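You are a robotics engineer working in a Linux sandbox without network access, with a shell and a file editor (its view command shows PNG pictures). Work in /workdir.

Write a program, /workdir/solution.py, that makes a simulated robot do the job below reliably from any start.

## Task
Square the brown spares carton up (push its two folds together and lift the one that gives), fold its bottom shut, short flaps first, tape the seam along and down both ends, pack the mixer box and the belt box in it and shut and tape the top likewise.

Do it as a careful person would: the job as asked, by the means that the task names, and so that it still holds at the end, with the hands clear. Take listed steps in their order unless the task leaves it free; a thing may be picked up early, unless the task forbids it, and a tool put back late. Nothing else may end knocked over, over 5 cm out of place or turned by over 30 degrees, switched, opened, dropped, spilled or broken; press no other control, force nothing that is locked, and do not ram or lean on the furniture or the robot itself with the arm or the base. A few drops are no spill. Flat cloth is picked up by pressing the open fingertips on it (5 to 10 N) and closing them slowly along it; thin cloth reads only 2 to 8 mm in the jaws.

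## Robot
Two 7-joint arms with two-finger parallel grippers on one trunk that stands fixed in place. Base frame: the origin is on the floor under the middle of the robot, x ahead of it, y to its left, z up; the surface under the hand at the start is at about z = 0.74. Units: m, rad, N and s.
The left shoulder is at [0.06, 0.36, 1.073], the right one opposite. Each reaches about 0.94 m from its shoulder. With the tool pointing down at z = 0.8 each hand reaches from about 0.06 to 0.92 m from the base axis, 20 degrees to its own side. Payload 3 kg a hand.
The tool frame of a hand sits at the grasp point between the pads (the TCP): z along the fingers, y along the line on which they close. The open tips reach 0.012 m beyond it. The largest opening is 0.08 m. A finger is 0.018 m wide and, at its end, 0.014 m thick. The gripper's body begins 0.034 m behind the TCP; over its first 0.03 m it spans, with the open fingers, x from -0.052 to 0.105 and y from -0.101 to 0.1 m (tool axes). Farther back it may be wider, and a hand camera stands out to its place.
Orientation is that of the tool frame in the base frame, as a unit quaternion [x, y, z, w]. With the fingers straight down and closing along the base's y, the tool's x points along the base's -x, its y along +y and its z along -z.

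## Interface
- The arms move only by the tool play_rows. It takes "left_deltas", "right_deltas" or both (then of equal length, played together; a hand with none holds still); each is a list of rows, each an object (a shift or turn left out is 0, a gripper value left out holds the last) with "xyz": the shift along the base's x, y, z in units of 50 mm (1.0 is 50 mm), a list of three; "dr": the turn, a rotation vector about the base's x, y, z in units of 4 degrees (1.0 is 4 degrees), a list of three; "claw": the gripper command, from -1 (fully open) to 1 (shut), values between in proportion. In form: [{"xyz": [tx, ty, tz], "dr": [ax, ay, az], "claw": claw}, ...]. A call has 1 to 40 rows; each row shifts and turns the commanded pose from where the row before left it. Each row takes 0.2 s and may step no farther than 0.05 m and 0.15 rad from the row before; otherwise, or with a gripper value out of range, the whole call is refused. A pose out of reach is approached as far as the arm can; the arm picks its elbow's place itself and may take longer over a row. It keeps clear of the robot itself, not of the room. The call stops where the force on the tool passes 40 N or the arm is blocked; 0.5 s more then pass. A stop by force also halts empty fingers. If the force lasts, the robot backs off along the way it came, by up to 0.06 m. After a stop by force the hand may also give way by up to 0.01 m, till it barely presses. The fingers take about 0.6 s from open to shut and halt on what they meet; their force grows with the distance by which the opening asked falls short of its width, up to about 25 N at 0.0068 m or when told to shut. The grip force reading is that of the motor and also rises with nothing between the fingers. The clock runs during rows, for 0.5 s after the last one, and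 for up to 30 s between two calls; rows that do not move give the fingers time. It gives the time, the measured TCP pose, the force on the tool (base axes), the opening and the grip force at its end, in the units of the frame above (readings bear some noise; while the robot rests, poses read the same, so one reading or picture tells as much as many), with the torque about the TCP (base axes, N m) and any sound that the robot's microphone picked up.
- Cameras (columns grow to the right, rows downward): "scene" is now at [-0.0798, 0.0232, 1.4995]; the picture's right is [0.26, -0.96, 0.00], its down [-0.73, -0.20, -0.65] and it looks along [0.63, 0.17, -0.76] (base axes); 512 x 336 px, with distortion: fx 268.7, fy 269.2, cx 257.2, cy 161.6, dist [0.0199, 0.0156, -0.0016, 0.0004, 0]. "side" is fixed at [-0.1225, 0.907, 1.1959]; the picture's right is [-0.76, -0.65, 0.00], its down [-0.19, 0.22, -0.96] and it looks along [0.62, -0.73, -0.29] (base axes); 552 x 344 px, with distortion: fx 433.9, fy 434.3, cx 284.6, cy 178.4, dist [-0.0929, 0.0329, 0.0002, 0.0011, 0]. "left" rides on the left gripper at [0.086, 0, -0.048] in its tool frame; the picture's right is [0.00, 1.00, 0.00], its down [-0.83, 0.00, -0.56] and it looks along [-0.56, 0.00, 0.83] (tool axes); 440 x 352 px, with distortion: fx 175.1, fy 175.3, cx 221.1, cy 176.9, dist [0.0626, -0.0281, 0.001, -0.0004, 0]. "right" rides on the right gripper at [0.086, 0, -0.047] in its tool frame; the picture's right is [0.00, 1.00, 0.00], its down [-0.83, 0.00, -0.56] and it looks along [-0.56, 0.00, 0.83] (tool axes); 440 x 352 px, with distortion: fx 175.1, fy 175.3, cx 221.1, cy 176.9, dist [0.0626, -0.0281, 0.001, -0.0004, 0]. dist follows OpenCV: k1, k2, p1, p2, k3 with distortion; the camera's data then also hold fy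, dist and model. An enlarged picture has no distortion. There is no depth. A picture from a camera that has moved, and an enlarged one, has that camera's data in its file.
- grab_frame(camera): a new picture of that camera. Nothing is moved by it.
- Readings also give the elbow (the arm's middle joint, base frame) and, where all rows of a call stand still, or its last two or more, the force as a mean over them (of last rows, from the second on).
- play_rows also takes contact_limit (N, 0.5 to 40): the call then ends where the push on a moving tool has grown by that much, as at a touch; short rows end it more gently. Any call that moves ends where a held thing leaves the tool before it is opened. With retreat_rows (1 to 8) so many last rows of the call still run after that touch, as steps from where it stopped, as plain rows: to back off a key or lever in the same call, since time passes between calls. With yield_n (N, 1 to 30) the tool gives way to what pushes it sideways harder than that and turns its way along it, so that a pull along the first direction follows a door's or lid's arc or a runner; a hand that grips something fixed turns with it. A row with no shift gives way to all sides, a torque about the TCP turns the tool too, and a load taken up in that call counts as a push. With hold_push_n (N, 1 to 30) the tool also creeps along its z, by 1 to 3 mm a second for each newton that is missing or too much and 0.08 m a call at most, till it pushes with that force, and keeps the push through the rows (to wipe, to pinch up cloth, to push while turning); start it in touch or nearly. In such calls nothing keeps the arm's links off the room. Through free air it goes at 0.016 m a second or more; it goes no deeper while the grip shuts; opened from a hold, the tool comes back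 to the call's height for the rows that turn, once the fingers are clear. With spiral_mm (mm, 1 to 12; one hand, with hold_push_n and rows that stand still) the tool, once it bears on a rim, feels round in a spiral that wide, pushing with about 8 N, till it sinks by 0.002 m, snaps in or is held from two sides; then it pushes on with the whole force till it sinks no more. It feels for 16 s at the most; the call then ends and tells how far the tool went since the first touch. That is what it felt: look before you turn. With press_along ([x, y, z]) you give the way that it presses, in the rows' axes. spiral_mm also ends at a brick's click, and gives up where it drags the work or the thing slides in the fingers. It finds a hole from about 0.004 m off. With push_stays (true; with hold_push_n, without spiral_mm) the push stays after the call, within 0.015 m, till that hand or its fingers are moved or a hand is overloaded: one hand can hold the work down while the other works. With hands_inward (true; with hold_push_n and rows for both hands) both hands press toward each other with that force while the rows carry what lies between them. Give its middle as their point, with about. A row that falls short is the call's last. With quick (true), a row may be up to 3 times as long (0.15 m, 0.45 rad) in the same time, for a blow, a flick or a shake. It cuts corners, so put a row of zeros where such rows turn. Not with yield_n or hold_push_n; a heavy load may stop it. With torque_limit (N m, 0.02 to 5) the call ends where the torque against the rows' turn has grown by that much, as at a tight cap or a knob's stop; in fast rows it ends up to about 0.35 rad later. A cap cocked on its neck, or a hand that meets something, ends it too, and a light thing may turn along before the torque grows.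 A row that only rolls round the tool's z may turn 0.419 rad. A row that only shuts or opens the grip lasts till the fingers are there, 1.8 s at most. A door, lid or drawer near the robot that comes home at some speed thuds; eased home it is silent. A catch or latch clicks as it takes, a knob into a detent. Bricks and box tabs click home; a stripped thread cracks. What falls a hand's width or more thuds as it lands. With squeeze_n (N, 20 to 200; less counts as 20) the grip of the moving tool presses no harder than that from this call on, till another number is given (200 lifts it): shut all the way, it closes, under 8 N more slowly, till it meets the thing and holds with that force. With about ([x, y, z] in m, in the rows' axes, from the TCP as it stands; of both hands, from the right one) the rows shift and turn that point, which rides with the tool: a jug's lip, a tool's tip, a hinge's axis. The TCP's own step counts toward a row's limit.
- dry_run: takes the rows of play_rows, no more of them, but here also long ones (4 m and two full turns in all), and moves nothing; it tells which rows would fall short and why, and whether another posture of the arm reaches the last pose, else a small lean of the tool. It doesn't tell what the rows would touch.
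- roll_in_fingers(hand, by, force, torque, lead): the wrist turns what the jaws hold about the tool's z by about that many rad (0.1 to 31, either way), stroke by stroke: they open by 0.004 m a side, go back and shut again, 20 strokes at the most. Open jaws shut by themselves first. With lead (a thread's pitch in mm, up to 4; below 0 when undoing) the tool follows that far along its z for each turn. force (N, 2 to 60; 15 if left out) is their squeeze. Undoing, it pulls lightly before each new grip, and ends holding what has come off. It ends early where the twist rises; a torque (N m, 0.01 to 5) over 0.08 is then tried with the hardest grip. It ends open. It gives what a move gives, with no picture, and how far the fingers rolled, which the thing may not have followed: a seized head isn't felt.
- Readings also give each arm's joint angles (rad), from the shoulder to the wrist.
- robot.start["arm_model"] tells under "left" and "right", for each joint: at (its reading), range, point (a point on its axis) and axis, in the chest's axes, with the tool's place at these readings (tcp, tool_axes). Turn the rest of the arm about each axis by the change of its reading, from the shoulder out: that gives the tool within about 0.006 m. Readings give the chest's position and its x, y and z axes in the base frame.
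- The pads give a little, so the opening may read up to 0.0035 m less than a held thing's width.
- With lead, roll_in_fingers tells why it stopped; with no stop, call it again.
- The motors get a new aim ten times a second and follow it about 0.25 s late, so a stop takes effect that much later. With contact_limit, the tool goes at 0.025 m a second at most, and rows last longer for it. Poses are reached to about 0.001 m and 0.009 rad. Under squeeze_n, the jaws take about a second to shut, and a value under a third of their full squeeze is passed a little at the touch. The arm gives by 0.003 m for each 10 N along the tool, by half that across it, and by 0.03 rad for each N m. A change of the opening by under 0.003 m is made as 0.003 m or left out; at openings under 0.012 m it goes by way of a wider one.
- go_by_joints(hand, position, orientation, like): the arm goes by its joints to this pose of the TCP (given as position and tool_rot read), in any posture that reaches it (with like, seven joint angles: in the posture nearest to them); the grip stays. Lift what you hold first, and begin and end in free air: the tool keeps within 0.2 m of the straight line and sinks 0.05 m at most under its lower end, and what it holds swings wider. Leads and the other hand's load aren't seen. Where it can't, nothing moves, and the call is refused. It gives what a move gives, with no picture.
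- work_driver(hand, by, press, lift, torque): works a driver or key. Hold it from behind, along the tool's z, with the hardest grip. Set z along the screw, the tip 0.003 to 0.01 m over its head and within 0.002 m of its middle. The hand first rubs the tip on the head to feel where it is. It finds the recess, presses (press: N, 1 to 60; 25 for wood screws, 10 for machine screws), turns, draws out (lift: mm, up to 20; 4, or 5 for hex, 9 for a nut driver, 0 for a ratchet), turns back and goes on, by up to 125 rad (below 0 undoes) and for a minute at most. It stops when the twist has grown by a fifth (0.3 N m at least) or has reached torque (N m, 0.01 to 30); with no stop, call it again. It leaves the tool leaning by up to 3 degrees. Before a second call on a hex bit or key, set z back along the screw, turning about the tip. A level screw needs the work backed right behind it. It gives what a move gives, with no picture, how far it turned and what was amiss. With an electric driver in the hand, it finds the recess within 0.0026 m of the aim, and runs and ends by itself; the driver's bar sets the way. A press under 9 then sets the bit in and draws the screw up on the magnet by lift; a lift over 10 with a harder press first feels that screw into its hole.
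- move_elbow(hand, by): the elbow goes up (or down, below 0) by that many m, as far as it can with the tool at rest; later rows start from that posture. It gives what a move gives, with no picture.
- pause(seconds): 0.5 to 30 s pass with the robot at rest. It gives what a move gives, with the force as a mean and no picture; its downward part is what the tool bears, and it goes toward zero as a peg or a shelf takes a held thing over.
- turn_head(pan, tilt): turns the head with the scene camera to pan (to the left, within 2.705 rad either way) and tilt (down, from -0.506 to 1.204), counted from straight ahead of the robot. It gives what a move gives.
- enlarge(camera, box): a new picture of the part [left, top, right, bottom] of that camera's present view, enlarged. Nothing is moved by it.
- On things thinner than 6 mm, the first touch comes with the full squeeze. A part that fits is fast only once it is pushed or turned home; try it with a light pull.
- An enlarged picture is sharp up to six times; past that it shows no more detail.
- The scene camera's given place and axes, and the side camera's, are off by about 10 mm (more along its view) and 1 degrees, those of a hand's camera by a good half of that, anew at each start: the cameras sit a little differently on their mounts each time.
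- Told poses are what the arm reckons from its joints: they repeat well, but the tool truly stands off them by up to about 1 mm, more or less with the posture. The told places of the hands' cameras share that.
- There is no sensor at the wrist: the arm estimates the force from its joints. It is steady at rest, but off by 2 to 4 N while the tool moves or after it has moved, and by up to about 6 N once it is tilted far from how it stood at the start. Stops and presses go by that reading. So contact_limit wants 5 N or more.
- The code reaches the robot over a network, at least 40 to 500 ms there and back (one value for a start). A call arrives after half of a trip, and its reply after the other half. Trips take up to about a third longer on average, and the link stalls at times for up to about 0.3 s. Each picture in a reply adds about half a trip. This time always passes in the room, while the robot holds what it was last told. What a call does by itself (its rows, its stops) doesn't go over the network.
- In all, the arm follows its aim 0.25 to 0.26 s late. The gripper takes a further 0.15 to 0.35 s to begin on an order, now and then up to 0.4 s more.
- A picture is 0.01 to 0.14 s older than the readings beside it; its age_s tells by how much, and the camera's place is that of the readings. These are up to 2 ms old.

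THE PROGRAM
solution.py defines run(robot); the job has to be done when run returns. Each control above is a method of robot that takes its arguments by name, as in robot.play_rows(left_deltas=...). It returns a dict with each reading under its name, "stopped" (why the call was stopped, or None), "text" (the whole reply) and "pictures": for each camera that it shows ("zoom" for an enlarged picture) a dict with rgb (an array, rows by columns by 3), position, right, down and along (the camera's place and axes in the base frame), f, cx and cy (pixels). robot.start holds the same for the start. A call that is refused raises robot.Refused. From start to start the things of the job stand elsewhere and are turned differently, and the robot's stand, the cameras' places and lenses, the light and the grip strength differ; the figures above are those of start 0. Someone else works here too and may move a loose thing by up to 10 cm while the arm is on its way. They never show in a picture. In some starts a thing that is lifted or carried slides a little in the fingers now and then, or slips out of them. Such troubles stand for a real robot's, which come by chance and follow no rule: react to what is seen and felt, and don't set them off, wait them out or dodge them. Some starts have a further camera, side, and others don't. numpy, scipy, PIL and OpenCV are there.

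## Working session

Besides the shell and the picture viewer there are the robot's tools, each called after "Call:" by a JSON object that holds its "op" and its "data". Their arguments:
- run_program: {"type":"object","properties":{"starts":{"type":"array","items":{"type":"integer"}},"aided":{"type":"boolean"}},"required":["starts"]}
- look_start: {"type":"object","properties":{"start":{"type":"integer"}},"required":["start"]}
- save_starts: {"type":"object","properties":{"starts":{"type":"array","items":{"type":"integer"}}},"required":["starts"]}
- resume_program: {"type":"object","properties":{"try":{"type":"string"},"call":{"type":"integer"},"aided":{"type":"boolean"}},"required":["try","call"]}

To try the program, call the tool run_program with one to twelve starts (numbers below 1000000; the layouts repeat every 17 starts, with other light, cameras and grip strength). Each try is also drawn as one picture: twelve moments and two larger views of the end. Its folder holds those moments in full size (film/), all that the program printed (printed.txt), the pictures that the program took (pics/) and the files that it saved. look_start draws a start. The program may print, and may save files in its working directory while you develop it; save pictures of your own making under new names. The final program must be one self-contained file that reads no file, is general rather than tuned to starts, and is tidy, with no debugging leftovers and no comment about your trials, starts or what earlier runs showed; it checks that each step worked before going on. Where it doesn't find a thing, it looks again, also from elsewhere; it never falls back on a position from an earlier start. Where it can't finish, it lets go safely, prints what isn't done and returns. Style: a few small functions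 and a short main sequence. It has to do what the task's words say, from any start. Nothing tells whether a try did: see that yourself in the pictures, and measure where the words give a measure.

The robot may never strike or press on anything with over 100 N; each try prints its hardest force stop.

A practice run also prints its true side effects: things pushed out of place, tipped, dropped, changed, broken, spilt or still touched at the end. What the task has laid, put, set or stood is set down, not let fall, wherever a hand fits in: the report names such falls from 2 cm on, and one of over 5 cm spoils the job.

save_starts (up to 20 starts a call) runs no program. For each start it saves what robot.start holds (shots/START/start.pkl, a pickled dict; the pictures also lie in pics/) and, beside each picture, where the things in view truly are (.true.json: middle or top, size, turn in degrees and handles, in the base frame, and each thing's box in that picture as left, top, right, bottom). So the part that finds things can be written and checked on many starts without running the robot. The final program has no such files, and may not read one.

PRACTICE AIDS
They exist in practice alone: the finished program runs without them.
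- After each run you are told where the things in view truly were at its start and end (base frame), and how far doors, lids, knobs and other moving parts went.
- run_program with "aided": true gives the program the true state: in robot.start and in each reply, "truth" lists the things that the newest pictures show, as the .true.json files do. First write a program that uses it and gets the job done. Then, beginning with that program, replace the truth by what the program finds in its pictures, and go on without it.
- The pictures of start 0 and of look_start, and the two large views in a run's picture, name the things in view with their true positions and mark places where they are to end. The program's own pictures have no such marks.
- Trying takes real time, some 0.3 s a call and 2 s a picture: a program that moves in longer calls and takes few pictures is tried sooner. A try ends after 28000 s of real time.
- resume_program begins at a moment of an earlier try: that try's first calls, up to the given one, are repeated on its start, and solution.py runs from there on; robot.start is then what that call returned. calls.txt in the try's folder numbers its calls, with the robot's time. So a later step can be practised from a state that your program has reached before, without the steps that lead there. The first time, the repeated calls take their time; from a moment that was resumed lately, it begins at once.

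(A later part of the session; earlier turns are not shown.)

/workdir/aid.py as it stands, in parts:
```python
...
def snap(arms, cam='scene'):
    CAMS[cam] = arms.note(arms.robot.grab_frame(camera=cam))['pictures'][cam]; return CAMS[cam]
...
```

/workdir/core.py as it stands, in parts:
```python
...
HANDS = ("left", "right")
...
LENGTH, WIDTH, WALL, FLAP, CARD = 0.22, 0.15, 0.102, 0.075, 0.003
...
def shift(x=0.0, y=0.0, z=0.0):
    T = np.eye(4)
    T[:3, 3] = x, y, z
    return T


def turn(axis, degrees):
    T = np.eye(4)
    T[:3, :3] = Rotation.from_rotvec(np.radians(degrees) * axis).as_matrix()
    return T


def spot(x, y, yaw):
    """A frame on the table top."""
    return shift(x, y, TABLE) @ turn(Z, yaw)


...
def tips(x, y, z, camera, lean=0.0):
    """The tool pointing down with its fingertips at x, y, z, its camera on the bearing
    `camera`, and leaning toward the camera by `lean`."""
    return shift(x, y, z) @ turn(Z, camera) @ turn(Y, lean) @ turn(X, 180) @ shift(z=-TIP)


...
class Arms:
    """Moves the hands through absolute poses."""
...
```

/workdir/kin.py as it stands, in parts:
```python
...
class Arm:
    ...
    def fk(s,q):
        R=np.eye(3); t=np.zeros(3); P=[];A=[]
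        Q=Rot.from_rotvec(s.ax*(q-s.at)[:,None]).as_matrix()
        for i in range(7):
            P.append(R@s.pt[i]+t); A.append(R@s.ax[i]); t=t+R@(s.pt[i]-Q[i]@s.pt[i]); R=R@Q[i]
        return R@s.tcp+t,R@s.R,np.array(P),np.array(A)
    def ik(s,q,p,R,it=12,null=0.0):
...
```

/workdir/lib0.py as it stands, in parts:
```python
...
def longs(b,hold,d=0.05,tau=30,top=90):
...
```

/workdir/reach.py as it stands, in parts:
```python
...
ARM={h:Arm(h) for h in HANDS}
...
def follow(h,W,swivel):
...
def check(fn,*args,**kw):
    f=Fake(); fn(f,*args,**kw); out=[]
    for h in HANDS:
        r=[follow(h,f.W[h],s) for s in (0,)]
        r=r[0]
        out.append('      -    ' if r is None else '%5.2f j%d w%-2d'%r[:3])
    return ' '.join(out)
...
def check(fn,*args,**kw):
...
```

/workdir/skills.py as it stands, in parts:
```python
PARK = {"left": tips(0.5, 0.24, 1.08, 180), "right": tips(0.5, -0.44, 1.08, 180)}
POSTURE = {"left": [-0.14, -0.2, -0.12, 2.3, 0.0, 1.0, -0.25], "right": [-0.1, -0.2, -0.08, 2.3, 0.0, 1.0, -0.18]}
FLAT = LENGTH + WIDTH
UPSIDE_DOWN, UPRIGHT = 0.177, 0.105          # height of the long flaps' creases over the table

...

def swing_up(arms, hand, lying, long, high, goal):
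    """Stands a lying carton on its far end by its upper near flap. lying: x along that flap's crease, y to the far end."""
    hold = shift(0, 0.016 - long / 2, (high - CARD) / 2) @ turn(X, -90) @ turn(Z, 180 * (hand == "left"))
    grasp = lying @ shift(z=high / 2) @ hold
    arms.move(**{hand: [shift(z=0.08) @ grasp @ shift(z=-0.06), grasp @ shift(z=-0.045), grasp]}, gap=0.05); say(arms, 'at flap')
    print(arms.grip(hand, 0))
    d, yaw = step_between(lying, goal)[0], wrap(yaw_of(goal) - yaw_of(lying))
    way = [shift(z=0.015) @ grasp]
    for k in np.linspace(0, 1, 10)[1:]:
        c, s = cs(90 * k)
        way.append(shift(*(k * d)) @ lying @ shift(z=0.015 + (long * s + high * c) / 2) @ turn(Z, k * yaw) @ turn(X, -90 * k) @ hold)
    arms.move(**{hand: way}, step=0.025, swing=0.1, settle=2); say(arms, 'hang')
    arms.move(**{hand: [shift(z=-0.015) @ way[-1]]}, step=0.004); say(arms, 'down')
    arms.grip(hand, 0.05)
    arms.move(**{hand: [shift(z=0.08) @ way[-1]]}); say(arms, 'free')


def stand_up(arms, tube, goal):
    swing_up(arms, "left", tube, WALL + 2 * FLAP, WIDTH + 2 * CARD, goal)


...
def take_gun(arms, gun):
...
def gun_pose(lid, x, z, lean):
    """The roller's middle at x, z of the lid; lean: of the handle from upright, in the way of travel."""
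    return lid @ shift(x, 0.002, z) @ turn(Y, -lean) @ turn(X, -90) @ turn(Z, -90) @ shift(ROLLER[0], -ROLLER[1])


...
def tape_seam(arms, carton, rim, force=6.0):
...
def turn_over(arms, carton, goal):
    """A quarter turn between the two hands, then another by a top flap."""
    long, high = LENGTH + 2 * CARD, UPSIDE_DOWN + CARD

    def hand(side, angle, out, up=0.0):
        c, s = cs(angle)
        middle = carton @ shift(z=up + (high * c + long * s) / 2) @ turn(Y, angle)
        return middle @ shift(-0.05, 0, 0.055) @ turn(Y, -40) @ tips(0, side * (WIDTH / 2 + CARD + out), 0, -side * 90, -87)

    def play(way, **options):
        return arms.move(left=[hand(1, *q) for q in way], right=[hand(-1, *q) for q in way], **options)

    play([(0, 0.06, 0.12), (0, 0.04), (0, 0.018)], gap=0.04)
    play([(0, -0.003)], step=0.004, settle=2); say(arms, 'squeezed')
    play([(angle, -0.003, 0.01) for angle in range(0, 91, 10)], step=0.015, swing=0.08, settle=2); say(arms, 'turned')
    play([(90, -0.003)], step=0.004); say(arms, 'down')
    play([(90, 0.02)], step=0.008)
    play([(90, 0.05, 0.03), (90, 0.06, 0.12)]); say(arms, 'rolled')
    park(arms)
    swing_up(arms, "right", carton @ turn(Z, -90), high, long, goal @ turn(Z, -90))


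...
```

View /workdir/runs/043_start1/film.png

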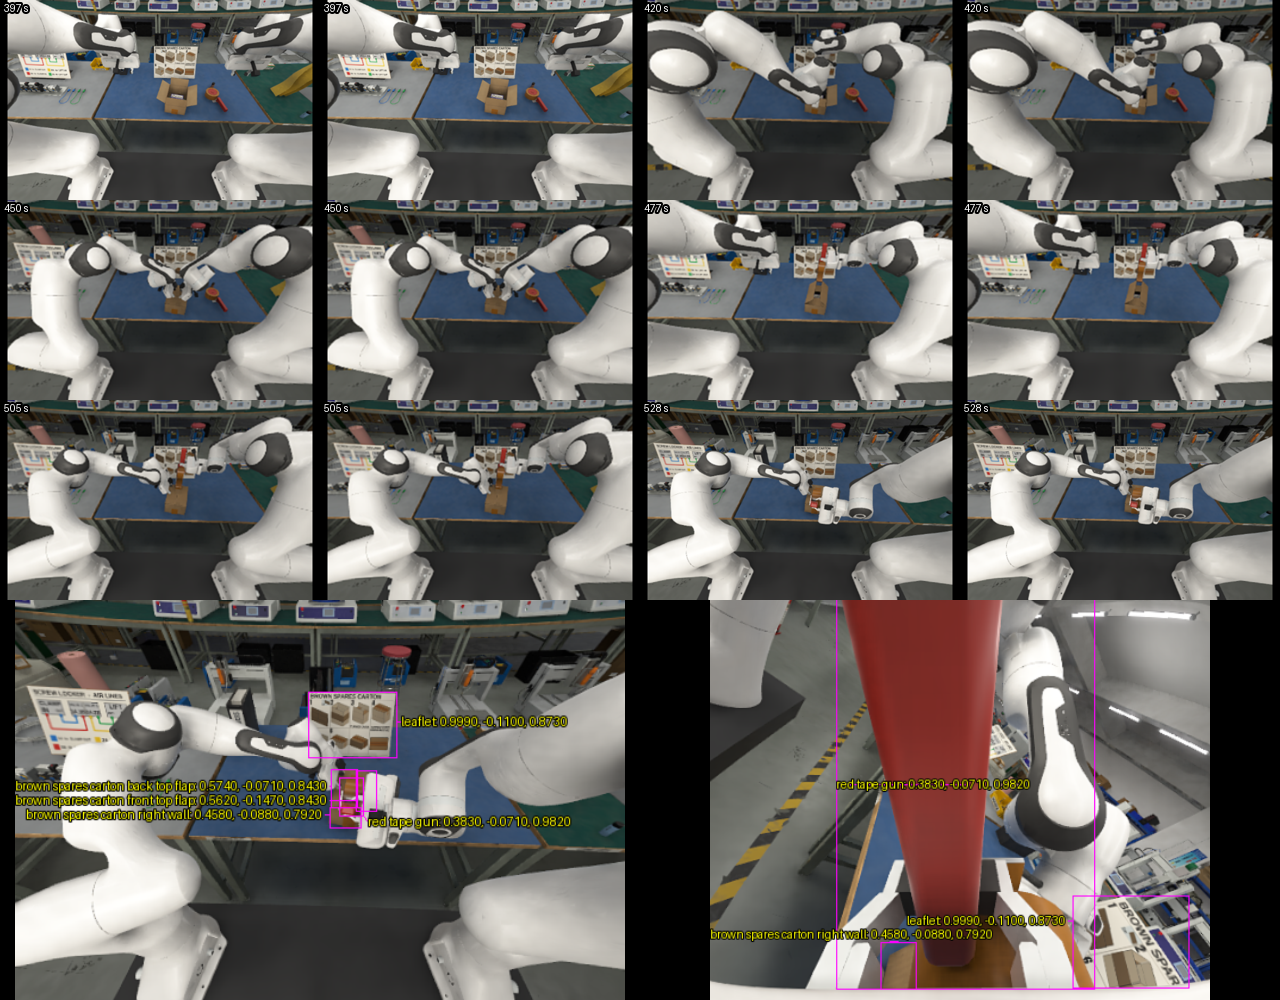

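View /workdir/pics/layouts.png

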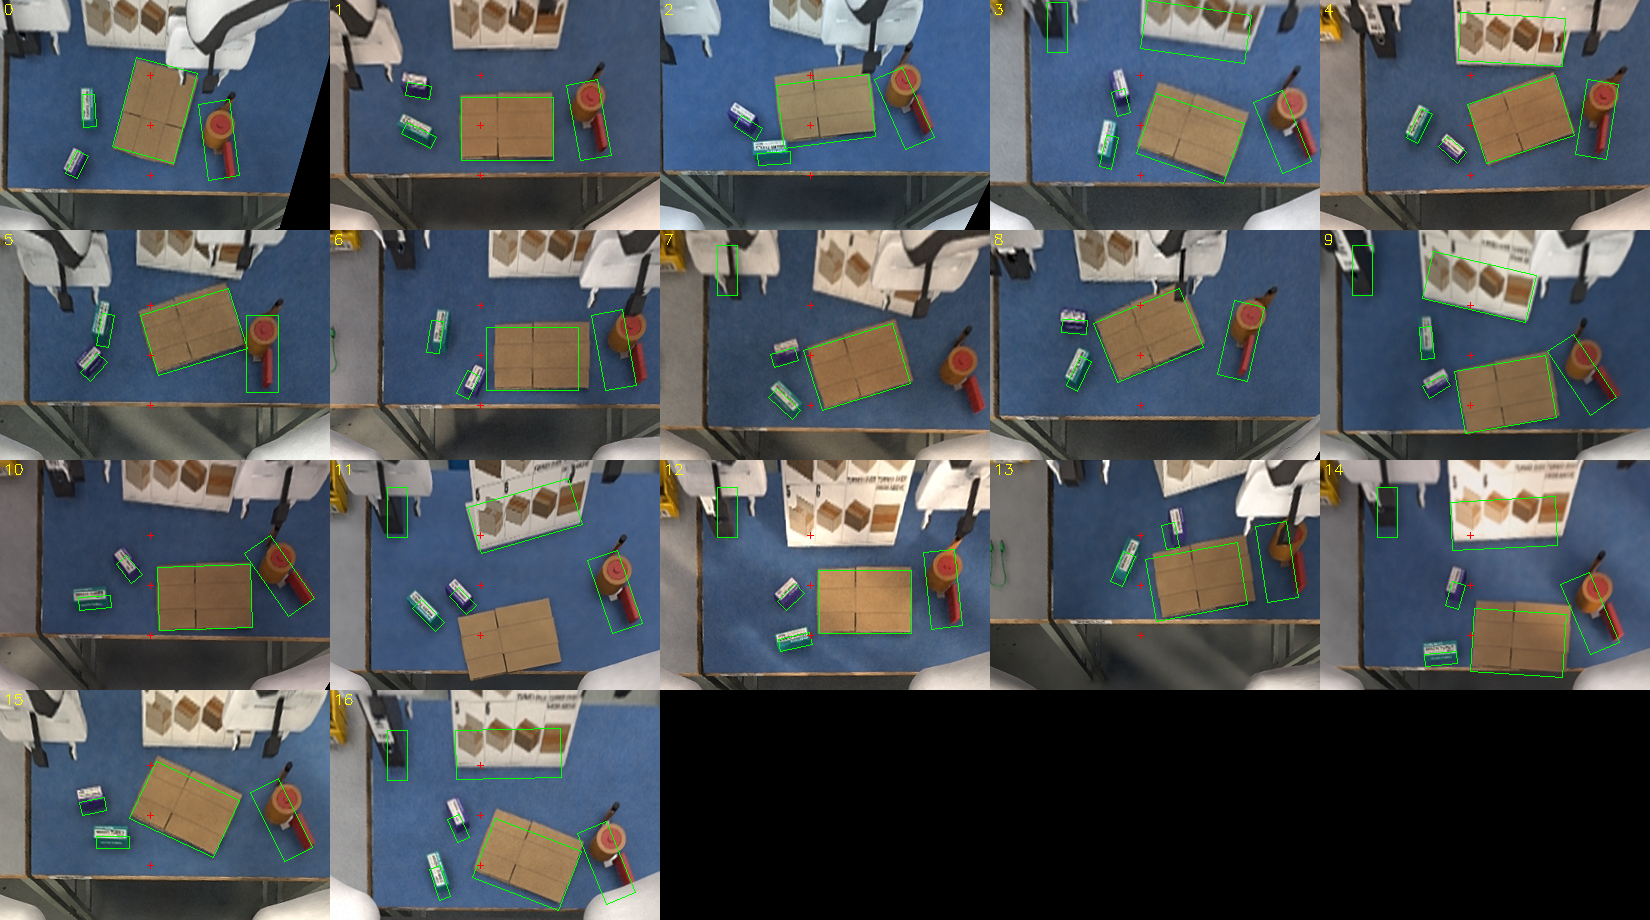

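```bash
cd /workdir && sed -i 's/UPSIDE_DOWN, UPRIGHT = 0.177, 0.105/UPSIDE_DOWN, UPRIGHT = 0.176, 0.102/' skills.py && cat > /tmp/s1.py <<'E'
exec(open('reach.py').read())
def stroke(C,rim,lean=45):
    lid=C@shift(z=rim+CARD); e=0.125
    return [gun_pose(lid,*q) for q in [(0,0.1,0),(e+0.01,0.1,0),(e,-0.05,-5),(e,0,-5),(0,0.01,10),(-e+0.01,0.01,lean-15),(-e,0,lean),(-e,-0.05,lean),(-e-0.03,-0.05,lean-13),(-e-0.03,0.06,5)]]
a=ARM['right']
for O in [(0.55,-0.12),(0.55,-0.2),(0.60,-0.12)]:
  for yaw in (-40,-25,-10,5,20,35,50):
    s='%s %3d'%(O,yaw)
    for rim in (UPRIGHT,UPSIDE_DOWN):
        W=[PARK['right'],tips(0.6,-0.45,1.0,180)]+stroke(spot(*O,yaw),rim)
        Q=a.follow(np.array(POSTURE['right']),[(T[:3,3],T[:3,:3]) for T in W],null=0.05)
        m=np.minimum(Q-a.lim[:,0],a.lim[:,1]-Q)[2:].min(0)
        s+=' | '+' '.join('%5.2f'%v for v in m)
    print(s)
print(Q.round(2))
E
python3 /tmp/s1.py
```

```text
(0.55, -0.12) -40 |  2.47  1.36  2.32  0.25 -0.34  1.43  1.35 |  2.54  1.23  2.13  0.26 -0.35  1.23  1.19
(0.55, -0.12) -25 |  2.54  1.23  2.40  0.07  0.11  1.63  1.23 |  2.54  1.13  2.32  0.07  0.11  1.47  1.08
(0.55, -0.12) -10 |  2.71  1.09  2.58 -0.02  0.71  1.65  1.13 |  2.66  1.03  2.57 -0.04  0.70  1.73  1.00
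(0.55, -0.12)   5 |  2.80  0.94  2.75  0.08  1.30  1.51  1.04 |  2.83  1.07  2.76  0.05  1.29  1.49  0.91
(0.55, -0.12)  20 |  2.70  0.78  2.72  0.30  1.47  1.29  0.95 |  2.72  0.90  2.73  0.29  1.43  1.22  0.82
(0.55, -0.12)  35 |  2.66  0.58  2.67  0.36  1.57  1.08  0.84 |  2.67  0.70  2.68  0.34  1.50  1.00  0.70
(0.55, -0.12)  50 |  2.36 -0.27  1.19 -1.83  1.75 -0.16  0.48 |  1.31  0.17  1.24 -0.05  1.66  0.90  0.39
(0.55, -0.2) -40 |  2.53  1.22  2.40  0.07 -0.17  1.49  1.29 |  2.56  1.07  2.22  0.07 -0.18  1.30  1.14
(0.55, -0.2) -25 |  2.65  1.19  2.55 -0.09  0.39  1.68  1.20 |  2.62  0.91  2.49 -0.10  0.38  1.62  1.05
(0.55, -0.2) -10 |  2.74  1.09  2.78 -0.08  1.09  1.58  1.12 |  2.76  0.93  2.78 -0.11  1.09  1.60  0.98
(0.55, -0.2)   5 |  2.65  0.95  2.80  0.11  1.39  1.37  1.04 |  2.66  1.07  2.76  0.09  1.36  1.33  0.92
(0.55, -0.2)  20 |  2.59  0.80  2.75  0.38  1.49  1.16  0.97 |  2.60  0.92  2.71  0.37  1.45  1.08  0.85
(0.55, -0.2)  35 |  2.56  0.64  2.73  0.45  1.58  0.96  0.89 |  2.58  0.76  2.74  0.43  1.50  0.86  0.75
(0.55, -0.2)  50 |  2.55  0.40  2.67  0.04  1.63  0.76  0.78 |  2.58  0.55  2.65 -0.03  1.51  0.65  0.55
(0.6, -0.12) -40 |  2.53  1.26  2.38  0.36 -0.21  1.45  1.32 |  2.60  1.37  2.28  0.36 -0.21  1.27  1.16
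(0.6, -0.12) -25 |  2.63  1.12  2.44  0.19  0.25  1.66  1.18 |  2.62  1.25  2.41  0.18  0.25  1.53  1.04
(0.6, -0.12) -10 |  2.80  0.96  2.58  0.13  0.80  1.68  1.06 |  2.75  1.09  2.59  0.11  0.80  1.74  0.93
(0.6, -0.12)   5 |  2.76  0.78  2.72  0.23  1.31  1.51  0.95 |  2.79  0.90  2.74  0.21  1.30  1.49  0.82
(0.6, -0.12)  20 |  2.67  0.53  2.69  0.28  1.49  1.29  0.80 |  2.69  0.66  2.70  0.27  1.45  1.23  0.67
(0.6, -0.12)  35 | -29.34 -15.88 -5.09 -3.73 -18.96 -9.27 -20.20 | -19.88 -6.17 -15.00 -18.35 -59.72 -10.26 -106.53
(0.6, -0.12)  50 | -23.30 -45.72 -55.02 -41.57 -65.51 -16.69 -126.52 | -11.18 -25.81 -7.44 -45.92 -37.94 -8.91 -85.40
[[-1.000e-01 -3.200e-01 -7.000e-02  2.360e+00 -3.000e-02  1.100e+00
  -1.600e-01]
 [-9.000e-02  6.000e-02 -7.000e-02  2.150e+00  1.000e-02  9.300e-01
  -1.700e-01]
 [-2.000e-02  7.600e-01  2.300e-01  1.060e+00  1.220e+00  2.240e+00
   1.270e+00]
 [ 1.500e-01  1.260e+00  3.600e-01  2.800e-01  1.200e+00  2.140e+00
   1.660e+00]
 [ 3.990e+00  2.660e+00  7.150e+00 -1.102e+01  4.080e+01  1.203e+01
   5.639e+01]
 [ 1.404e+01  2.613e+01  8.040e+00 -4.537e+01  4.051e+01 -8.480e+00
   8.524e+01]
 [ 1.331e+01  2.675e+01  1.018e+01 -4.280e+01  3.893e+01 -8.940e+00
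   8.719e+01]
 [ 1.319e+01  2.714e+01  1.030e+01 -4.231e+01  3.979e+01 -8.750e+00
   8.748e+01]
 [ 1.303e+01  2.739e+01  1.014e+01 -4.214e+01  4.003e+01 -8.600e+00
   8.720e+01]
 [ 1.297e+01  2.754e+01  1.004e+01 -4.215e+01  4.002e+01 -8.600e+00
   8.702e+01]
 [ 1.279e+01  2.754e+01  9.800e+00 -4.221e+01  4.002e+01 -8.510e+00
   8.713e+01]
 [ 1.249e+01  2.711e+01  9.200e+00 -4.274e+01  4.006e+01 -8.280e+00
   8.721e+01]]
```

```bash
cd /workdir && cat > /tmp/s2.py <<'E'
exec(open('reach.py').read())
for O in [(0.51,-0.14),(0.57,-0.14),(0.57,-0.05)]:
  for yaw in (-10,10,20,30):
    C=spot(*O,yaw); print(O,yaw)
    print('  stand ',check(stand_up,spot(O[0],O[1]+0.07,-90),C),'| shorts',check(fold_short_flaps,C,UPSIDE_DOWN),'| swapped',check(fold_short_flaps,C@turn(Z,180),UPSIDE_DOWN),'| longs',check(fold_long_flaps,C,UPSIDE_DOWN))
    print('  tape  ',check(tape_seam,C,UPSIDE_DOWN),'| top   ',check(tape_seam,C,UPRIGHT),'| turn   ',check(turn_over,C,C),'| longs',check(fold_long_flaps,C,UPRIGHT,-60))
E
time python3 /tmp/s2.py
```

```text
(0.51, -0.14) -10
0
  stand  -9.00 j5 w14      -      | shorts  0.79 j4 w1   0.92 j4 w0  d0.18 | swapped -9.00 j7 w21  0.12 j7 w6  d0.15 | longs  0.90 j4 w1   0.42 j4 w1  d0.17
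0
  tape    0.59 j3 w9  -0.16 j4 w23 d0.23 | top     0.63 j3 w9  -0.14 j4 w22 d0.23 | turn     0.45 j7 w17 -3.55 j5 w30 d0.26 | longs  0.85 j4 w0   0.43 j4 w0  d0.17
(0.51, -0.14) 10
0
  stand  -9.00 j3 w9       -      | shorts  0.73 j3 w16  0.77 j4 w0  d0.10 | swapped -9.00 j4 w1   0.03 j4 w1  d0.23 | longs  0.68 j4 w1   0.63 j4 w9  d0.17
0
  tape    0.53 j7 w3   0.02 j4 w22 d0.17 | top     0.45 j7 w3   0.04 j4 w22 d0.18 | turn     0.41 j4 w0  -3.34 j5 w30 d0.26 | longs  0.59 j4 w0   0.64 j4 w8  d0.17
(0.51, -0.14) 20
0
  stand  -9.00 j4 w13      -      | shorts  0.73 j3 w16  0.73 j4 w0  d0.07 | swapped -0.46 j7 w0  -0.01 j4 w1  d0.25 | longs  0.60 j4 w1   0.71 j4 w9  d0.17
0
  tape    0.36 j7 w3   0.20 j4 w23 d0.15 | top     0.29 j7 w3   0.21 j4 w22 d0.15 | turn     0.31 j5 w0  -3.25 j5 w27 d0.26 | longs  0.53 j4 w0   0.71 j4 w11 d0.17
(0.51, -0.14) 30
0
  stand  -9.00 j5 w8       -      | shorts  0.72 j3 w16  0.73 j4 w0  d0.06 | swapped -0.61 j7 w0  -0.01 j4 w1  d0.28 | longs  0.54 j4 w1   0.79 j4 w9  d0.17
0
  tape    0.20 j7 w3   0.39 j4 w23 d0.12 | top    -0.78 j7 w9   0.40 j4 w22 d0.11 | turn    -0.06 j5 w0  -9.00 j3 w32 d0.25 | longs  0.01 j6 w18  0.79 j4 w12 d0.15
(0.57, -0.14) -10
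0
  stand  -9.00 j4 w10      -      | shorts  0.86 j4 w1   0.51 j4 w0  d0.17 | swapped -9.00 j7 w21 -0.03 j7 w8  d0.05 | longs  1.09 j4 w1   0.61 j4 w1  d0.17
0
  tape    0.58 j3 w9   0.02 j4 w23 d0.23 | top     0.59 j2 w7   0.04 j4 w22 d0.23 | turn     0.35 j7 w17 -3.28 j5 w30 d0.26 | longs  1.04 j2 w13  0.61 j4 w0  d0.17
(0.57, -0.14) 10
0
  stand  -9.00 j4 w9       -      | shorts  0.80 j3 w16  0.23 j4 w0  d0.08 | swapped -9.00 j1 w4  -0.04 j7 w16 d0.12 | longs  0.83 j4 w1   0.83 j4 w9  d0.17
0
  tape    0.61 j7 w3   0.21 j4 w22 d0.18 | top     0.58 j7 w3   0.23 j4 w22 d0.18 | turn     0.58 j4 w0  -3.15 j5 w29 d0.26 | longs  0.75 j4 w0   0.83 j4 w9  d0.17
(0.57, -0.14) 20
0
  stand  -9.00 j4 w9       -      | shorts  0.73 j2 w16  0.14 j4 w0  d0.03 | swapped -9.00 j7 w3   0.14 j4 w1  d0.27 | longs  0.74 j4 w1   0.91 j4 w9  d0.17
0
  tape    0.47 j7 w3   0.38 j4 w23 d0.15 | top     0.42 j7 w3   0.39 j4 w22 d0.15 | turn     0.42 j5 w4  -9.00 j4 w31 d0.22 | longs  0.68 j4 w0   0.92 j4 w11 d0.17
(0.57, -0.14) 30
0
  stand  -9.00 j4 w6       -      | shorts  0.68 j2 w16  0.16 j4 w0  d0.02 | swapped -9.00 j7 w5   0.15 j4 w1  d0.27 | longs  0.66 j4 w1   1.00 j4 w9  d0.17
0
  tape    0.31 j7 w3   0.24 j4 w1  d0.12 | top     0.27 j7 w3   0.18 j4 w3  d0.12 | turn     0.08 j5 w0  -2.29 j7 w32 d0.24 | longs -0.12 j6 w18  0.99 j2 w1  d0.16
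(0.57, -0.05) -10
0
  stand  -0.14 j2 w2       -      | shorts  0.59 j4 w1   0.17 j4 w0  d0.20 | swapped -9.00 j4 w21  0.03 j7 w21 d0.12 | longs  0.97 j4 w1   0.63 j4 w1  d0.17
0
  tape    0.74 j4 w9   0.17 j4 w24 d0.23 | top     0.58 j3 w9   0.17 j4 w22 d0.23 | turn     0.38 j7 w17 -3.09 j5 w30 d0.26 | longs  0.97 j4 w0   0.59 j4 w0  d0.17
(0.57, -0.05) 10
0
  stand  -0.14 j2 w2       -      | shorts  0.81 j3 w16 -9.00 j4 w1  d0.03 | swapped -9.00 j4 w1  -0.32 j7 w16 d0.19 | longs  0.72 j4 w1   0.91 j4 w2  d0.17
0
  tape    0.55 j3 w9   0.22 j4 w22 d0.21 | top     0.62 j7 w3   0.24 j4 w22 d0.21 | turn     0.47 j4 w0  -3.01 j5 w30 d0.26 | longs  0.64 j4 w0   0.89 j4 w6  d0.17
(0.57, -0.05) 20
0
  stand  -0.14 j2 w2       -      | shorts  0.82 j3 w16 -9.00 j4 w0  d0.06 | swapped -9.00 j4 w12  0.03 j7 w16 d0.21 | longs  0.62 j4 w1   1.00 j4 w9  d0.17
0
  tape    0.53 j3 w9   0.35 j4 w22 d0.18 | top     0.44 j7 w3   0.37 j4 w22 d0.18 | turn     0.34 j4 w0  -3.07 j5 w29 d0.26 | longs  0.53 j4 w0   1.00 j4 w10 d0.17
(0.57, -0.05) 30
0
  stand  -0.14 j2 w2       -      | shorts  0.80 j3 w16 -9.00 j4 w0  d0.01 | swapped -0.01 j7 w0   0.26 j4 w1  d0.28 | longs  0.55 j4 w1   1.09 j4 w9  d0.17
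0
  tape    0.36 j7 w3  -9.00 j4 w2  d0.14 | top     0.29 j7 w3  -9.00 j4 w1  d0.15 | turn     0.27 j4 w0  -9.00 j6 w32 d0.26 | longs  0.47 j4 w0   1.00 j2 w1  d0.17
real	0m9.596s
user	0m9.684s
sys	0m0.063s
```

```bash
cd /workdir
cat > reach.py <<'E'
"""offline reach check: fake arms follow the paths from the park posture"""
import numpy as np, sys
from kin import Arm
exec(open('core.py').read()); exec(open('skills.py').read())
say=gsay=zoom=joints=lambda *a,**k:None
np.seterr(all='ignore')
ARM={h:Arm(h) for h in HANDS}
for a in ARM.values(): a.lim[3,0]=0.5
def chain(h,q):
    p,R,P,A=ARM[h].fk(q); z=R[:,2]; K=[P[0],P[3],P[4],p-0.222*z,p-0.11*z]
    return np.vstack([np.linspace(a,b,6) for a,b in zip(K,K[1:])])
class Fake:
    def __init__(s):
        s.now={'left_finger_gap':0.0218,'right_finger_gap':0.0218}; s.worst={h:(9,0,0) for h in HANDS}; s.d=9; s.n=0; s.sounds=[]; s.reset()
    def reset(s):
        s.aim=dict(PARK); s.q={h:ARM[h].ik(np.array(POSTURE[h]),PARK[h][:3,3],PARK[h][:3,:3]) for h in HANDS}
    def move(s,**k):
        P={h:k[h] for h in HANDS if h in k}; s.n+=1
        for i in range(max(map(len,P.values()))):
            for h in P:
                T=P[h][min(i,len(P[h])-1)]; a=ARM[h]; s.aim[h]=T
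                if s.worst[h][0]<-1: continue
                s.q[h]=q=a.follow(s.q[h],[(T[:3,3],T[:3,:3])],null=0.05)[0]
                m=np.minimum(q-a.lim[:,0],a.lim[:,1]-q); v=m.min() if np.linalg.norm(a.fk(q)[0]-T[:3,3])<0.002 else -9
                if v<s.worst[h][0]: s.worst[h]=(max(v,-9),m.argmin()+1,s.n)
            s.d=min(s.d,np.linalg.norm(chain('left',s.q['left'])[:,None]-chain('right',s.q['right'])[None],axis=2).min())
        return True
    both=Arms.both
    def pose(s,h): return s.aim[h]
    def grip(s,*a): return 0.0218
    def wait(s,*a): pass
park=lambda arms: arms.reset()
print0=print
def check(fn,*args,**kw):
    global print
    f=Fake(); print=lambda *a,**k:None
    try: fn(f,*args,**kw)
    finally: print=print0
    return ' '.join('%5.2f j%d m%d'%f.worst[h] if f.worst[h][0]<9 else '     -     ' for h in HANDS)+' d%.2f'%f.d
E
cat > /tmp/s3.py <<'E'
exec(open('reach.py').read())
for x in (0.50,0.54,0.58,0.62):
  for y in (-0.22,-0.13,-0.04,0.04):
    F=spot(x,y,-90); C=spot(0.53,max(-0.16,min(y,-0.06)),-10)
    print(x,y,'square',check(square_up,F),'| stand',check(stand_up,F@shift(-0.075),C))
for x in (0.48,0.52,0.56):
  for y in (-0.2,-0.13,-0.06,0.0):
    C=spot(x,y,-10); D=spot(x+0.02,y,20)
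    print(x,y,'shorts',check(fold_short_flaps,C,UPSIDE_DOWN),'| top',check(fold_short_flaps,C,UPRIGHT),'| turn-10',check(turn_over,C,C),'| turn20',check(turn_over,D,C))
E
time python3 /tmp/s3.py
```

```text
0.5 -0.22 square  0.58 j4 m5  0.45 j4 m3 d0.14 | stand  0.72 j5 m1      -      d0.19
0.5 -0.13 square  0.48 j4 m5  0.44 j4 m1 d0.14 | stand  0.50 j3 m3      -      d0.24
0.5 -0.04 square  0.44 j4 m5  0.48 j4 m1 d0.14 | stand  0.28 j4 m1      -      d0.31
0.5 0.04 square  0.46 j4 m5  0.57 j4 m1 d0.14 | stand  0.06 j4 m1      -      d0.35
0.54 -0.22 square  0.71 j4 m5  0.58 j4 m3 d0.14 | stand  0.67 j5 m1      -      d0.19
0.54 -0.13 square  0.61 j4 m5  0.57 j4 m1 d0.14 | stand  0.54 j4 m1      -      d0.24
0.54 -0.04 square  0.57 j4 m5  0.61 j4 m1 d0.14 | stand  0.34 j4 m1      -      d0.31
0.54 0.04 square  0.59 j4 m5  0.41 j4 m7 d0.14 | stand  0.16 j4 m1      -      d0.35
0.58 -0.22 square  0.84 j4 m5  0.71 j4 m3 d0.14 | stand  0.63 j5 m1      -      d0.19
0.58 -0.13 square  0.75 j4 m5  0.71 j4 m1 d0.14 | stand  0.55 j5 m1      -      d0.24
0.58 -0.04 square  0.71 j4 m5  0.74 j4 m7 d0.14 | stand  0.39 j4 m1      -      d0.32
0.58 0.04 square  0.72 j4 m5 -9.00 j4 m7 d0.14 | stand  0.22 j4 m1      -      d0.35
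0.62 -0.22 square  0.82 j2 m2  0.86 j4 m3 d0.14 | stand  0.59 j5 m1      -      d0.18
0.62 -0.13 square  0.89 j4 m5  0.85 j4 m1 d0.14 | stand  0.51 j5 m1      -      d0.24
0.62 -0.04 square  0.86 j4 m5  0.51 j4 m7 d0.14 | stand  0.37 j5 m1      -      d0.32
0.62 0.04 square  0.87 j4 m5 -9.00 j4 m7 d0.14 | stand  0.27 j4 m1      -      d0.35
0.48 -0.2 shorts  0.89 j4 m2  0.99 j4 m3 d0.16 | top  0.88 j4 m2  0.98 j4 m2 d0.18 | turn-10  0.47 j7 m6 -0.81 j6 m10 d0.39 | turn20  0.14 j5 m3 -1.27 j6 m7 d0.39
0.48 -0.13 shorts  0.66 j4 m2  1.07 j4 m3 d0.19 | top  0.64 j4 m2  1.06 j4 m2 d0.21 | turn-10  0.49 j7 m6 -0.84 j6 m10 d0.37 | turn20  0.24 j5 m3 -0.73 j6 m7 d0.37
0.48 -0.06 shorts  0.45 j4 m2  0.99 j4 m1 d0.21 | top  0.42 j4 m2  1.05 j2 m3 d0.22 | turn-10  0.51 j7 m6  0.17 j4 m1 d0.30 | turn20  0.17 j4 m1 -0.36 j6 m8 d0.30
0.48 0.0 shorts  0.28 j4 m2  0.84 j4 m1 d0.23 | top  0.24 j4 m2  0.93 j4 m1 d0.24 | turn-10  0.53 j7 m6  0.17 j4 m1 d0.24 | turn20  0.10 j4 m1 -0.20 j2 m7 d0.24
0.52 -0.2 shorts  0.95 j4 m2  0.98 j4 m1 d0.15 | top  0.93 j4 m2  1.07 j4 m1 d0.17 | turn-10  0.42 j7 m6 -0.91 j6 m10 d0.39 | turn20  0.21 j5 m3 -1.22 j6 m7 d0.39
0.52 -0.13 shorts  0.72 j4 m2  0.90 j4 m1 d0.18 | top  0.70 j4 m2  0.98 j4 m1 d0.20 | turn-10  0.44 j7 m6 -0.95 j6 m10 d0.36 | turn20  0.31 j5 m3 -0.82 j6 m7 d0.37
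0.52 -0.06 shorts  0.51 j4 m2  0.76 j4 m1 d0.20 | top  0.48 j4 m2  0.85 j4 m1 d0.21 | turn-10  0.46 j7 m6  0.29 j4 m1 d0.29 | turn20  0.28 j4 m1 -0.47 j6 m7 d0.30
0.52 0.0 shorts  0.35 j4 m2  0.57 j4 m1 d0.22 | top  0.32 j4 m2  0.69 j4 m1 d0.23 | turn-10  0.48 j7 m6  0.26 j3 m8 d0.23 | turn20  0.21 j4 m1 -0.25 j6 m7 d0.24
0.56 -0.2 shorts  1.02 j4 m2  0.74 j4 m1 d0.14 | top  1.00 j4 m2  0.84 j4 m1 d0.16 | turn-10  0.35 j7 m6 -9.00 j6 m10 d0.39 | turn20  0.28 j5 m3 -1.17 j6 m7 d0.39
0.56 -0.13 shorts  0.79 j4 m2  0.62 j4 m1 d0.17 | top  0.77 j4 m2  0.74 j4 m1 d0.19 | turn-10  0.38 j7 m6 -9.00 j6 m8 d0.35 | turn20  0.37 j5 m3 -0.86 j6 m7 d0.37
0.56 -0.06 shorts  0.58 j4 m2  0.42 j4 m1 d0.20 | top  0.56 j4 m2  0.56 j4 m1 d0.20 | turn-10  0.41 j7 m6  0.24 j3 m8 d0.29 | turn20  0.39 j4 m1 -0.54 j6 m7 d0.30
0.56 0.0 shorts  0.43 j4 m2 -9.00 j4 m1 d0.23 | top  0.40 j4 m2  0.30 j4 m1 d0.22 | turn-10  0.42 j7 m6  0.17 j3 m8 d0.23 | turn20  0.33 j4 m1 -0.33 j6 m7 d0.24
real	0m5.202s
user	0m5.180s
sys	0m0.091s
```

```bash
cd /workdir && sed -i 's/swing_up(arms, "right", carton @ turn(Z, -90), high, long, goal @ turn(Z, -90))/swing_up(arms, "left", carton @ turn(Z, -90), high, long, goal @ turn(Z, -90))/' skills.py && cat > /tmp/s3.py <<'E'
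exec(open('reach.py').read())
for x in (0.48,0.52,0.56):
  for y in (-0.2,-0.13,-0.06,0.0):
    C=spot(x,y,-10); D=spot(x+0.02,y,20)
    print(x,y,'turn-10',check(turn_over,C,C),'| turn20',check(turn_over,D,C))
def tp(arms,C,rim):
    take_gun(arms,spot(0.5,-0.5,15)); tape_seam(arms,C,rim)
for x in (0.51,0.54,0.57):
  for y in (-0.2,-0.13,-0.06,0.0):
    print(x,y,*[' | %d '%yaw+check(tp,spot(x,y,yaw),UPRIGHT) for yaw in (12,20,26)])
E
time python3 /tmp/s3.py
```

```text
0.48 -0.2 turn-10  0.24 j4 m10  0.32 j4 m1 d0.23 | turn20  0.14 j5 m3  0.53 j7 m6 d0.12
0.48 -0.13 turn-10  0.09 j3 m8  0.21 j4 m1 d0.30 | turn20  0.24 j5 m3  0.50 j7 m6 d0.15
0.48 -0.06 turn-10 -9.00 j6 m8  0.17 j4 m1 d0.35 | turn20  0.17 j4 m1  0.47 j7 m6 d0.21
0.48 0.0 turn-10 -9.00 j7 m8  0.17 j4 m1 d0.39 | turn20  0.10 j4 m1  0.44 j7 m6 d0.26
0.52 -0.2 turn-10 -9.00 j4 m8  0.42 j4 m1 d0.24 | turn20 -9.00 j4 m8  0.44 j7 m6 d0.15
0.52 -0.13 turn-10  0.05 j3 m8  0.33 j4 m1 d0.31 | turn20  0.31 j5 m3  0.42 j7 m6 d0.18
0.52 -0.06 turn-10  0.11 j3 m8  0.29 j4 m1 d0.38 | turn20  0.28 j4 m1  0.40 j7 m6 d0.23
0.52 0.0 turn-10 -9.00 j6 m8  0.29 j4 m1 d0.39 | turn20  0.21 j4 m1  0.38 j7 m6 d0.28
0.56 -0.2 turn-10 -9.00 j4 m8  0.53 j4 m1 d0.25 | turn20 -9.00 j1 m8  0.34 j7 m6 d0.19
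0.56 -0.13 turn-10 -0.04 j4 m10  0.45 j4 m1 d0.32 | turn20 -0.05 j4 m10  0.34 j7 m6 d0.22
0.56 -0.06 turn-10  0.04 j3 m8  0.41 j4 m1 d0.38 | turn20  0.39 j4 m1  0.32 j7 m6 d0.26
0.56 0.0 turn-10 -9.00 j6 m8  0.41 j4 m1 d0.39 | turn20  0.33 j4 m1  0.30 j7 m6 d0.30
0.51 -0.2  | 12  0.44 j7 m7  0.13 j4 m17 d0.15  | 20  0.31 j7 m7  0.28 j4 m17 d0.13  | 26  0.23 j7 m7  0.39 j4 m17 d0.10
0.51 -0.13  | 12  0.43 j7 m7  0.07 j4 m17 d0.18  | 20  0.31 j7 m7  0.21 j4 m17 d0.16  | 26  0.22 j7 m7  0.31 j4 m17 d0.14
0.51 -0.06  | 12  0.46 j7 m7  0.08 j4 m17 d0.21  | 20  0.33 j7 m7  0.19 j4 m17 d0.18  | 26  0.23 j7 m7  0.28 j4 m17 d0.17
0.51 0.0  | 12  0.50 j7 m7  0.13 j4 m17 d0.23  | 20  0.36 j7 m7  0.21 j4 m17 d0.21  | 26  0.26 j7 m7  0.29 j4 m17 d0.19
0.54 -0.2  | 12  0.50 j7 m7  0.22 j4 m17 d0.15  | 20  0.38 j7 m7  0.36 j4 m17 d0.12  | 26  0.29 j7 m7  0.48 j4 m17 d0.10
0.54 -0.13  | 12  0.50 j7 m7  0.16 j4 m17 d0.18  | 20  0.37 j7 m7  0.29 j4 m17 d0.16  | 26  0.28 j7 m7  0.40 j4 m17 d0.14
0.54 -0.06  | 12  0.53 j7 m7  0.17 j4 m17 d0.21  | 20  0.39 j7 m7  0.28 j4 m17 d0.18  | 26  0.30 j7 m7  0.37 j4 m17 d0.16
0.54 0.0  | 12  0.57 j7 m7  0.22 j4 m17 d0.23  | 20  0.43 j7 m7  0.30 j4 m17 d0.20  | 26  0.33 j7 m7  0.37 j4 m8 d0.18
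0.57 -0.2  | 12  0.56 j7 m7  0.30 j4 m17 d0.15  | 20  0.44 j7 m7  0.45 j4 m17 d0.13  | 26  0.35 j7 m7  0.43 j4 m8 d0.11
0.57 -0.13  | 12  0.56 j7 m7  0.25 j4 m17 d0.18  | 20  0.43 j7 m7  0.38 j4 m17 d0.15  | 26  0.34 j7 m7  0.37 j4 m8 d0.14
0.57 -0.06  | 12  0.59 j7 m7  0.26 j4 m17 d0.21  | 20  0.46 j7 m7  0.37 j4 m17 d0.18  | 26  0.36 j7 m7  0.19 j4 m8 d0.16
0.57 0.0  | 12  0.60 j3 m24  0.30 j4 m17 d0.22  | 20  0.49 j7 m7  0.27 j4 m8 d0.20  | 26  0.39 j7 m7 -9.00 j4 m8 d0.17
real	0m4.925s
user	0m5.087s
sys	0m0.039s
```

```bash
cd /workdir && python3 - <<'E'
s=open('skills.py').read()
s=s.replace('def swing_up(arms, hand, lying, long, high, goal):','def swing_up(arms, hand, lying, long, high, goal, lean=0):')
s=s.replace('''@ turn(X, -90) @ turn(Z, 180 * (hand == "left"))''','''@ turn(X, -90) @ turn(Z, 180) @ turn(Y, -lean)''')
s=s.replace('high, long, goal @ turn(Z, -90))','high, long, goal @ turn(Z, -90), LEAN)')
s=s.replace('WIDTH + 2 * CARD, goal)','WIDTH + 2 * CARD, goal, LEAN0)')
s+='LEAN=20;LEAN0=0\n'
open('skills.py','w').write(s)
E
cat > /tmp/s3.py <<'E'
exec(open('reach.py').read())
h=spot(0.5,0,-90)@shift(0, 0.016 - 0.09, 0.11) @ turn(X, -90) @ turn(Z, 180) @ turn(Y, -20)
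h=spot(0.5,0,-90)@shift(0, 0.016 - 0.09, 0.11) @ turn(X, -90) @ turn(Z, 180) @ turn(Y, -20); print(h[:3,:3].round(2))
for x in (0.49,0.53,0.56):
  for y in (-0.2,-0.13,-0.06,0.0):
    C=spot(x,y,-10); D=spot(x+0.02,y,20); s=''
    for LEAN in (0,20): s+=' | %d turn20 '%LEAN+check(turn_over,D,C)
    for LEAN0 in (0,20): s+=' | %d stand '%LEAN0+check(stand_up,spot(x+0.02,y+0.075,-90),C)[:11]
    print(x,y,s)
E
time python3 /tmp/s3.py
```

```text
[[ 0.34 -0.    0.94]
 [ 0.94  0.   -0.34]
 [-0.    1.    0.  ]]
0.49 -0.2  | 0 turn20  0.10 j4 m10  0.51 j7 m6 d0.13 | 20 turn20  0.15 j5 m3  0.51 j7 m6 d0.17 | 0 stand  0.70 j5 m1 | 20 stand  0.35 j7 m1
0.49 -0.13  | 0 turn20  0.26 j5 m3  0.48 j7 m6 d0.16 | 20 turn20  0.26 j5 m3  0.48 j7 m6 d0.23 | 0 stand  0.53 j3 m3 | 20 stand -0.45 j2 m1
0.49 -0.06  | 0 turn20  0.19 j4 m1  0.45 j7 m6 d0.21 | 20 turn20  0.19 j4 m1  0.45 j7 m6 d0.29 | 0 stand  0.35 j4 m1 | 20 stand -0.46 j2 m1
0.49 0.0  | 0 turn20  0.12 j4 m1  0.43 j7 m6 d0.27 | 20 turn20  0.12 j4 m1  0.43 j7 m6 d0.35 | 0 stand  0.18 j4 m1 | 20 stand -0.44 j2 m1
0.53 -0.2  | 0 turn20 -9.00 j2 m8  0.42 j7 m6 d0.16 | 20 turn20  0.23 j5 m3  0.42 j7 m6 d0.20 | 0 stand  0.63 j4 m2 | 20 stand  0.39 j7 m1
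0.53 -0.13  | 0 turn20  0.32 j5 m3  0.40 j7 m6 d0.19 | 20 turn20  0.32 j5 m3  0.40 j7 m6 d0.25 | 0 stand  0.55 j4 m1 | 20 stand  0.15 j7 m1
0.53 -0.06  | 0 turn20  0.30 j4 m1  0.38 j7 m6 d0.24 | 20 turn20  0.30 j4 m1  0.38 j7 m6 d0.31 | 0 stand  0.40 j4 m1 | 20 stand -0.50 j2 m1
0.53 0.0  | 0 turn20  0.24 j4 m1  0.36 j7 m6 d0.29 | 20 turn20 -9.00 j1 m8  0.36 j7 m6 d0.36 | 0 stand  0.26 j4 m1 | 20 stand -0.47 j2 m1
0.56 -0.2  | 0 turn20 -9.00 j1 m8  0.34 j7 m6 d0.19 | 20 turn20 -9.00 j4 m10  0.34 j7 m6 d0.22 | 0 stand  0.49 j4 m2 | 20 stand  0.31 j3 m2
0.56 -0.13  | 0 turn20 -0.05 j4 m10  0.34 j7 m6 d0.22 | 20 turn20  0.37 j5 m3  0.34 j7 m6 d0.27 | 0 stand  0.55 j5 m1 | 20 stand  0.22 j7 m1
0.56 -0.06  | 0 turn20  0.39 j4 m1  0.32 j7 m6 d0.26 | 20 turn20  0.39 j4 m1  0.32 j7 m6 d0.32 | 0 stand  0.43 j4 m1 | 20 stand -0.51 j2 m1
0.56 0.0  | 0 turn20  0.33 j4 m1  0.30 j7 m6 d0.30 | 20 turn20  0.33 j4 m1  0.30 j7 m6 d0.38 | 0 stand  0.30 j4 m1 | 20 stand -0.48 j2 m1
real	0m2.906s
user	0m3.011s
sys	0m0.076s
```

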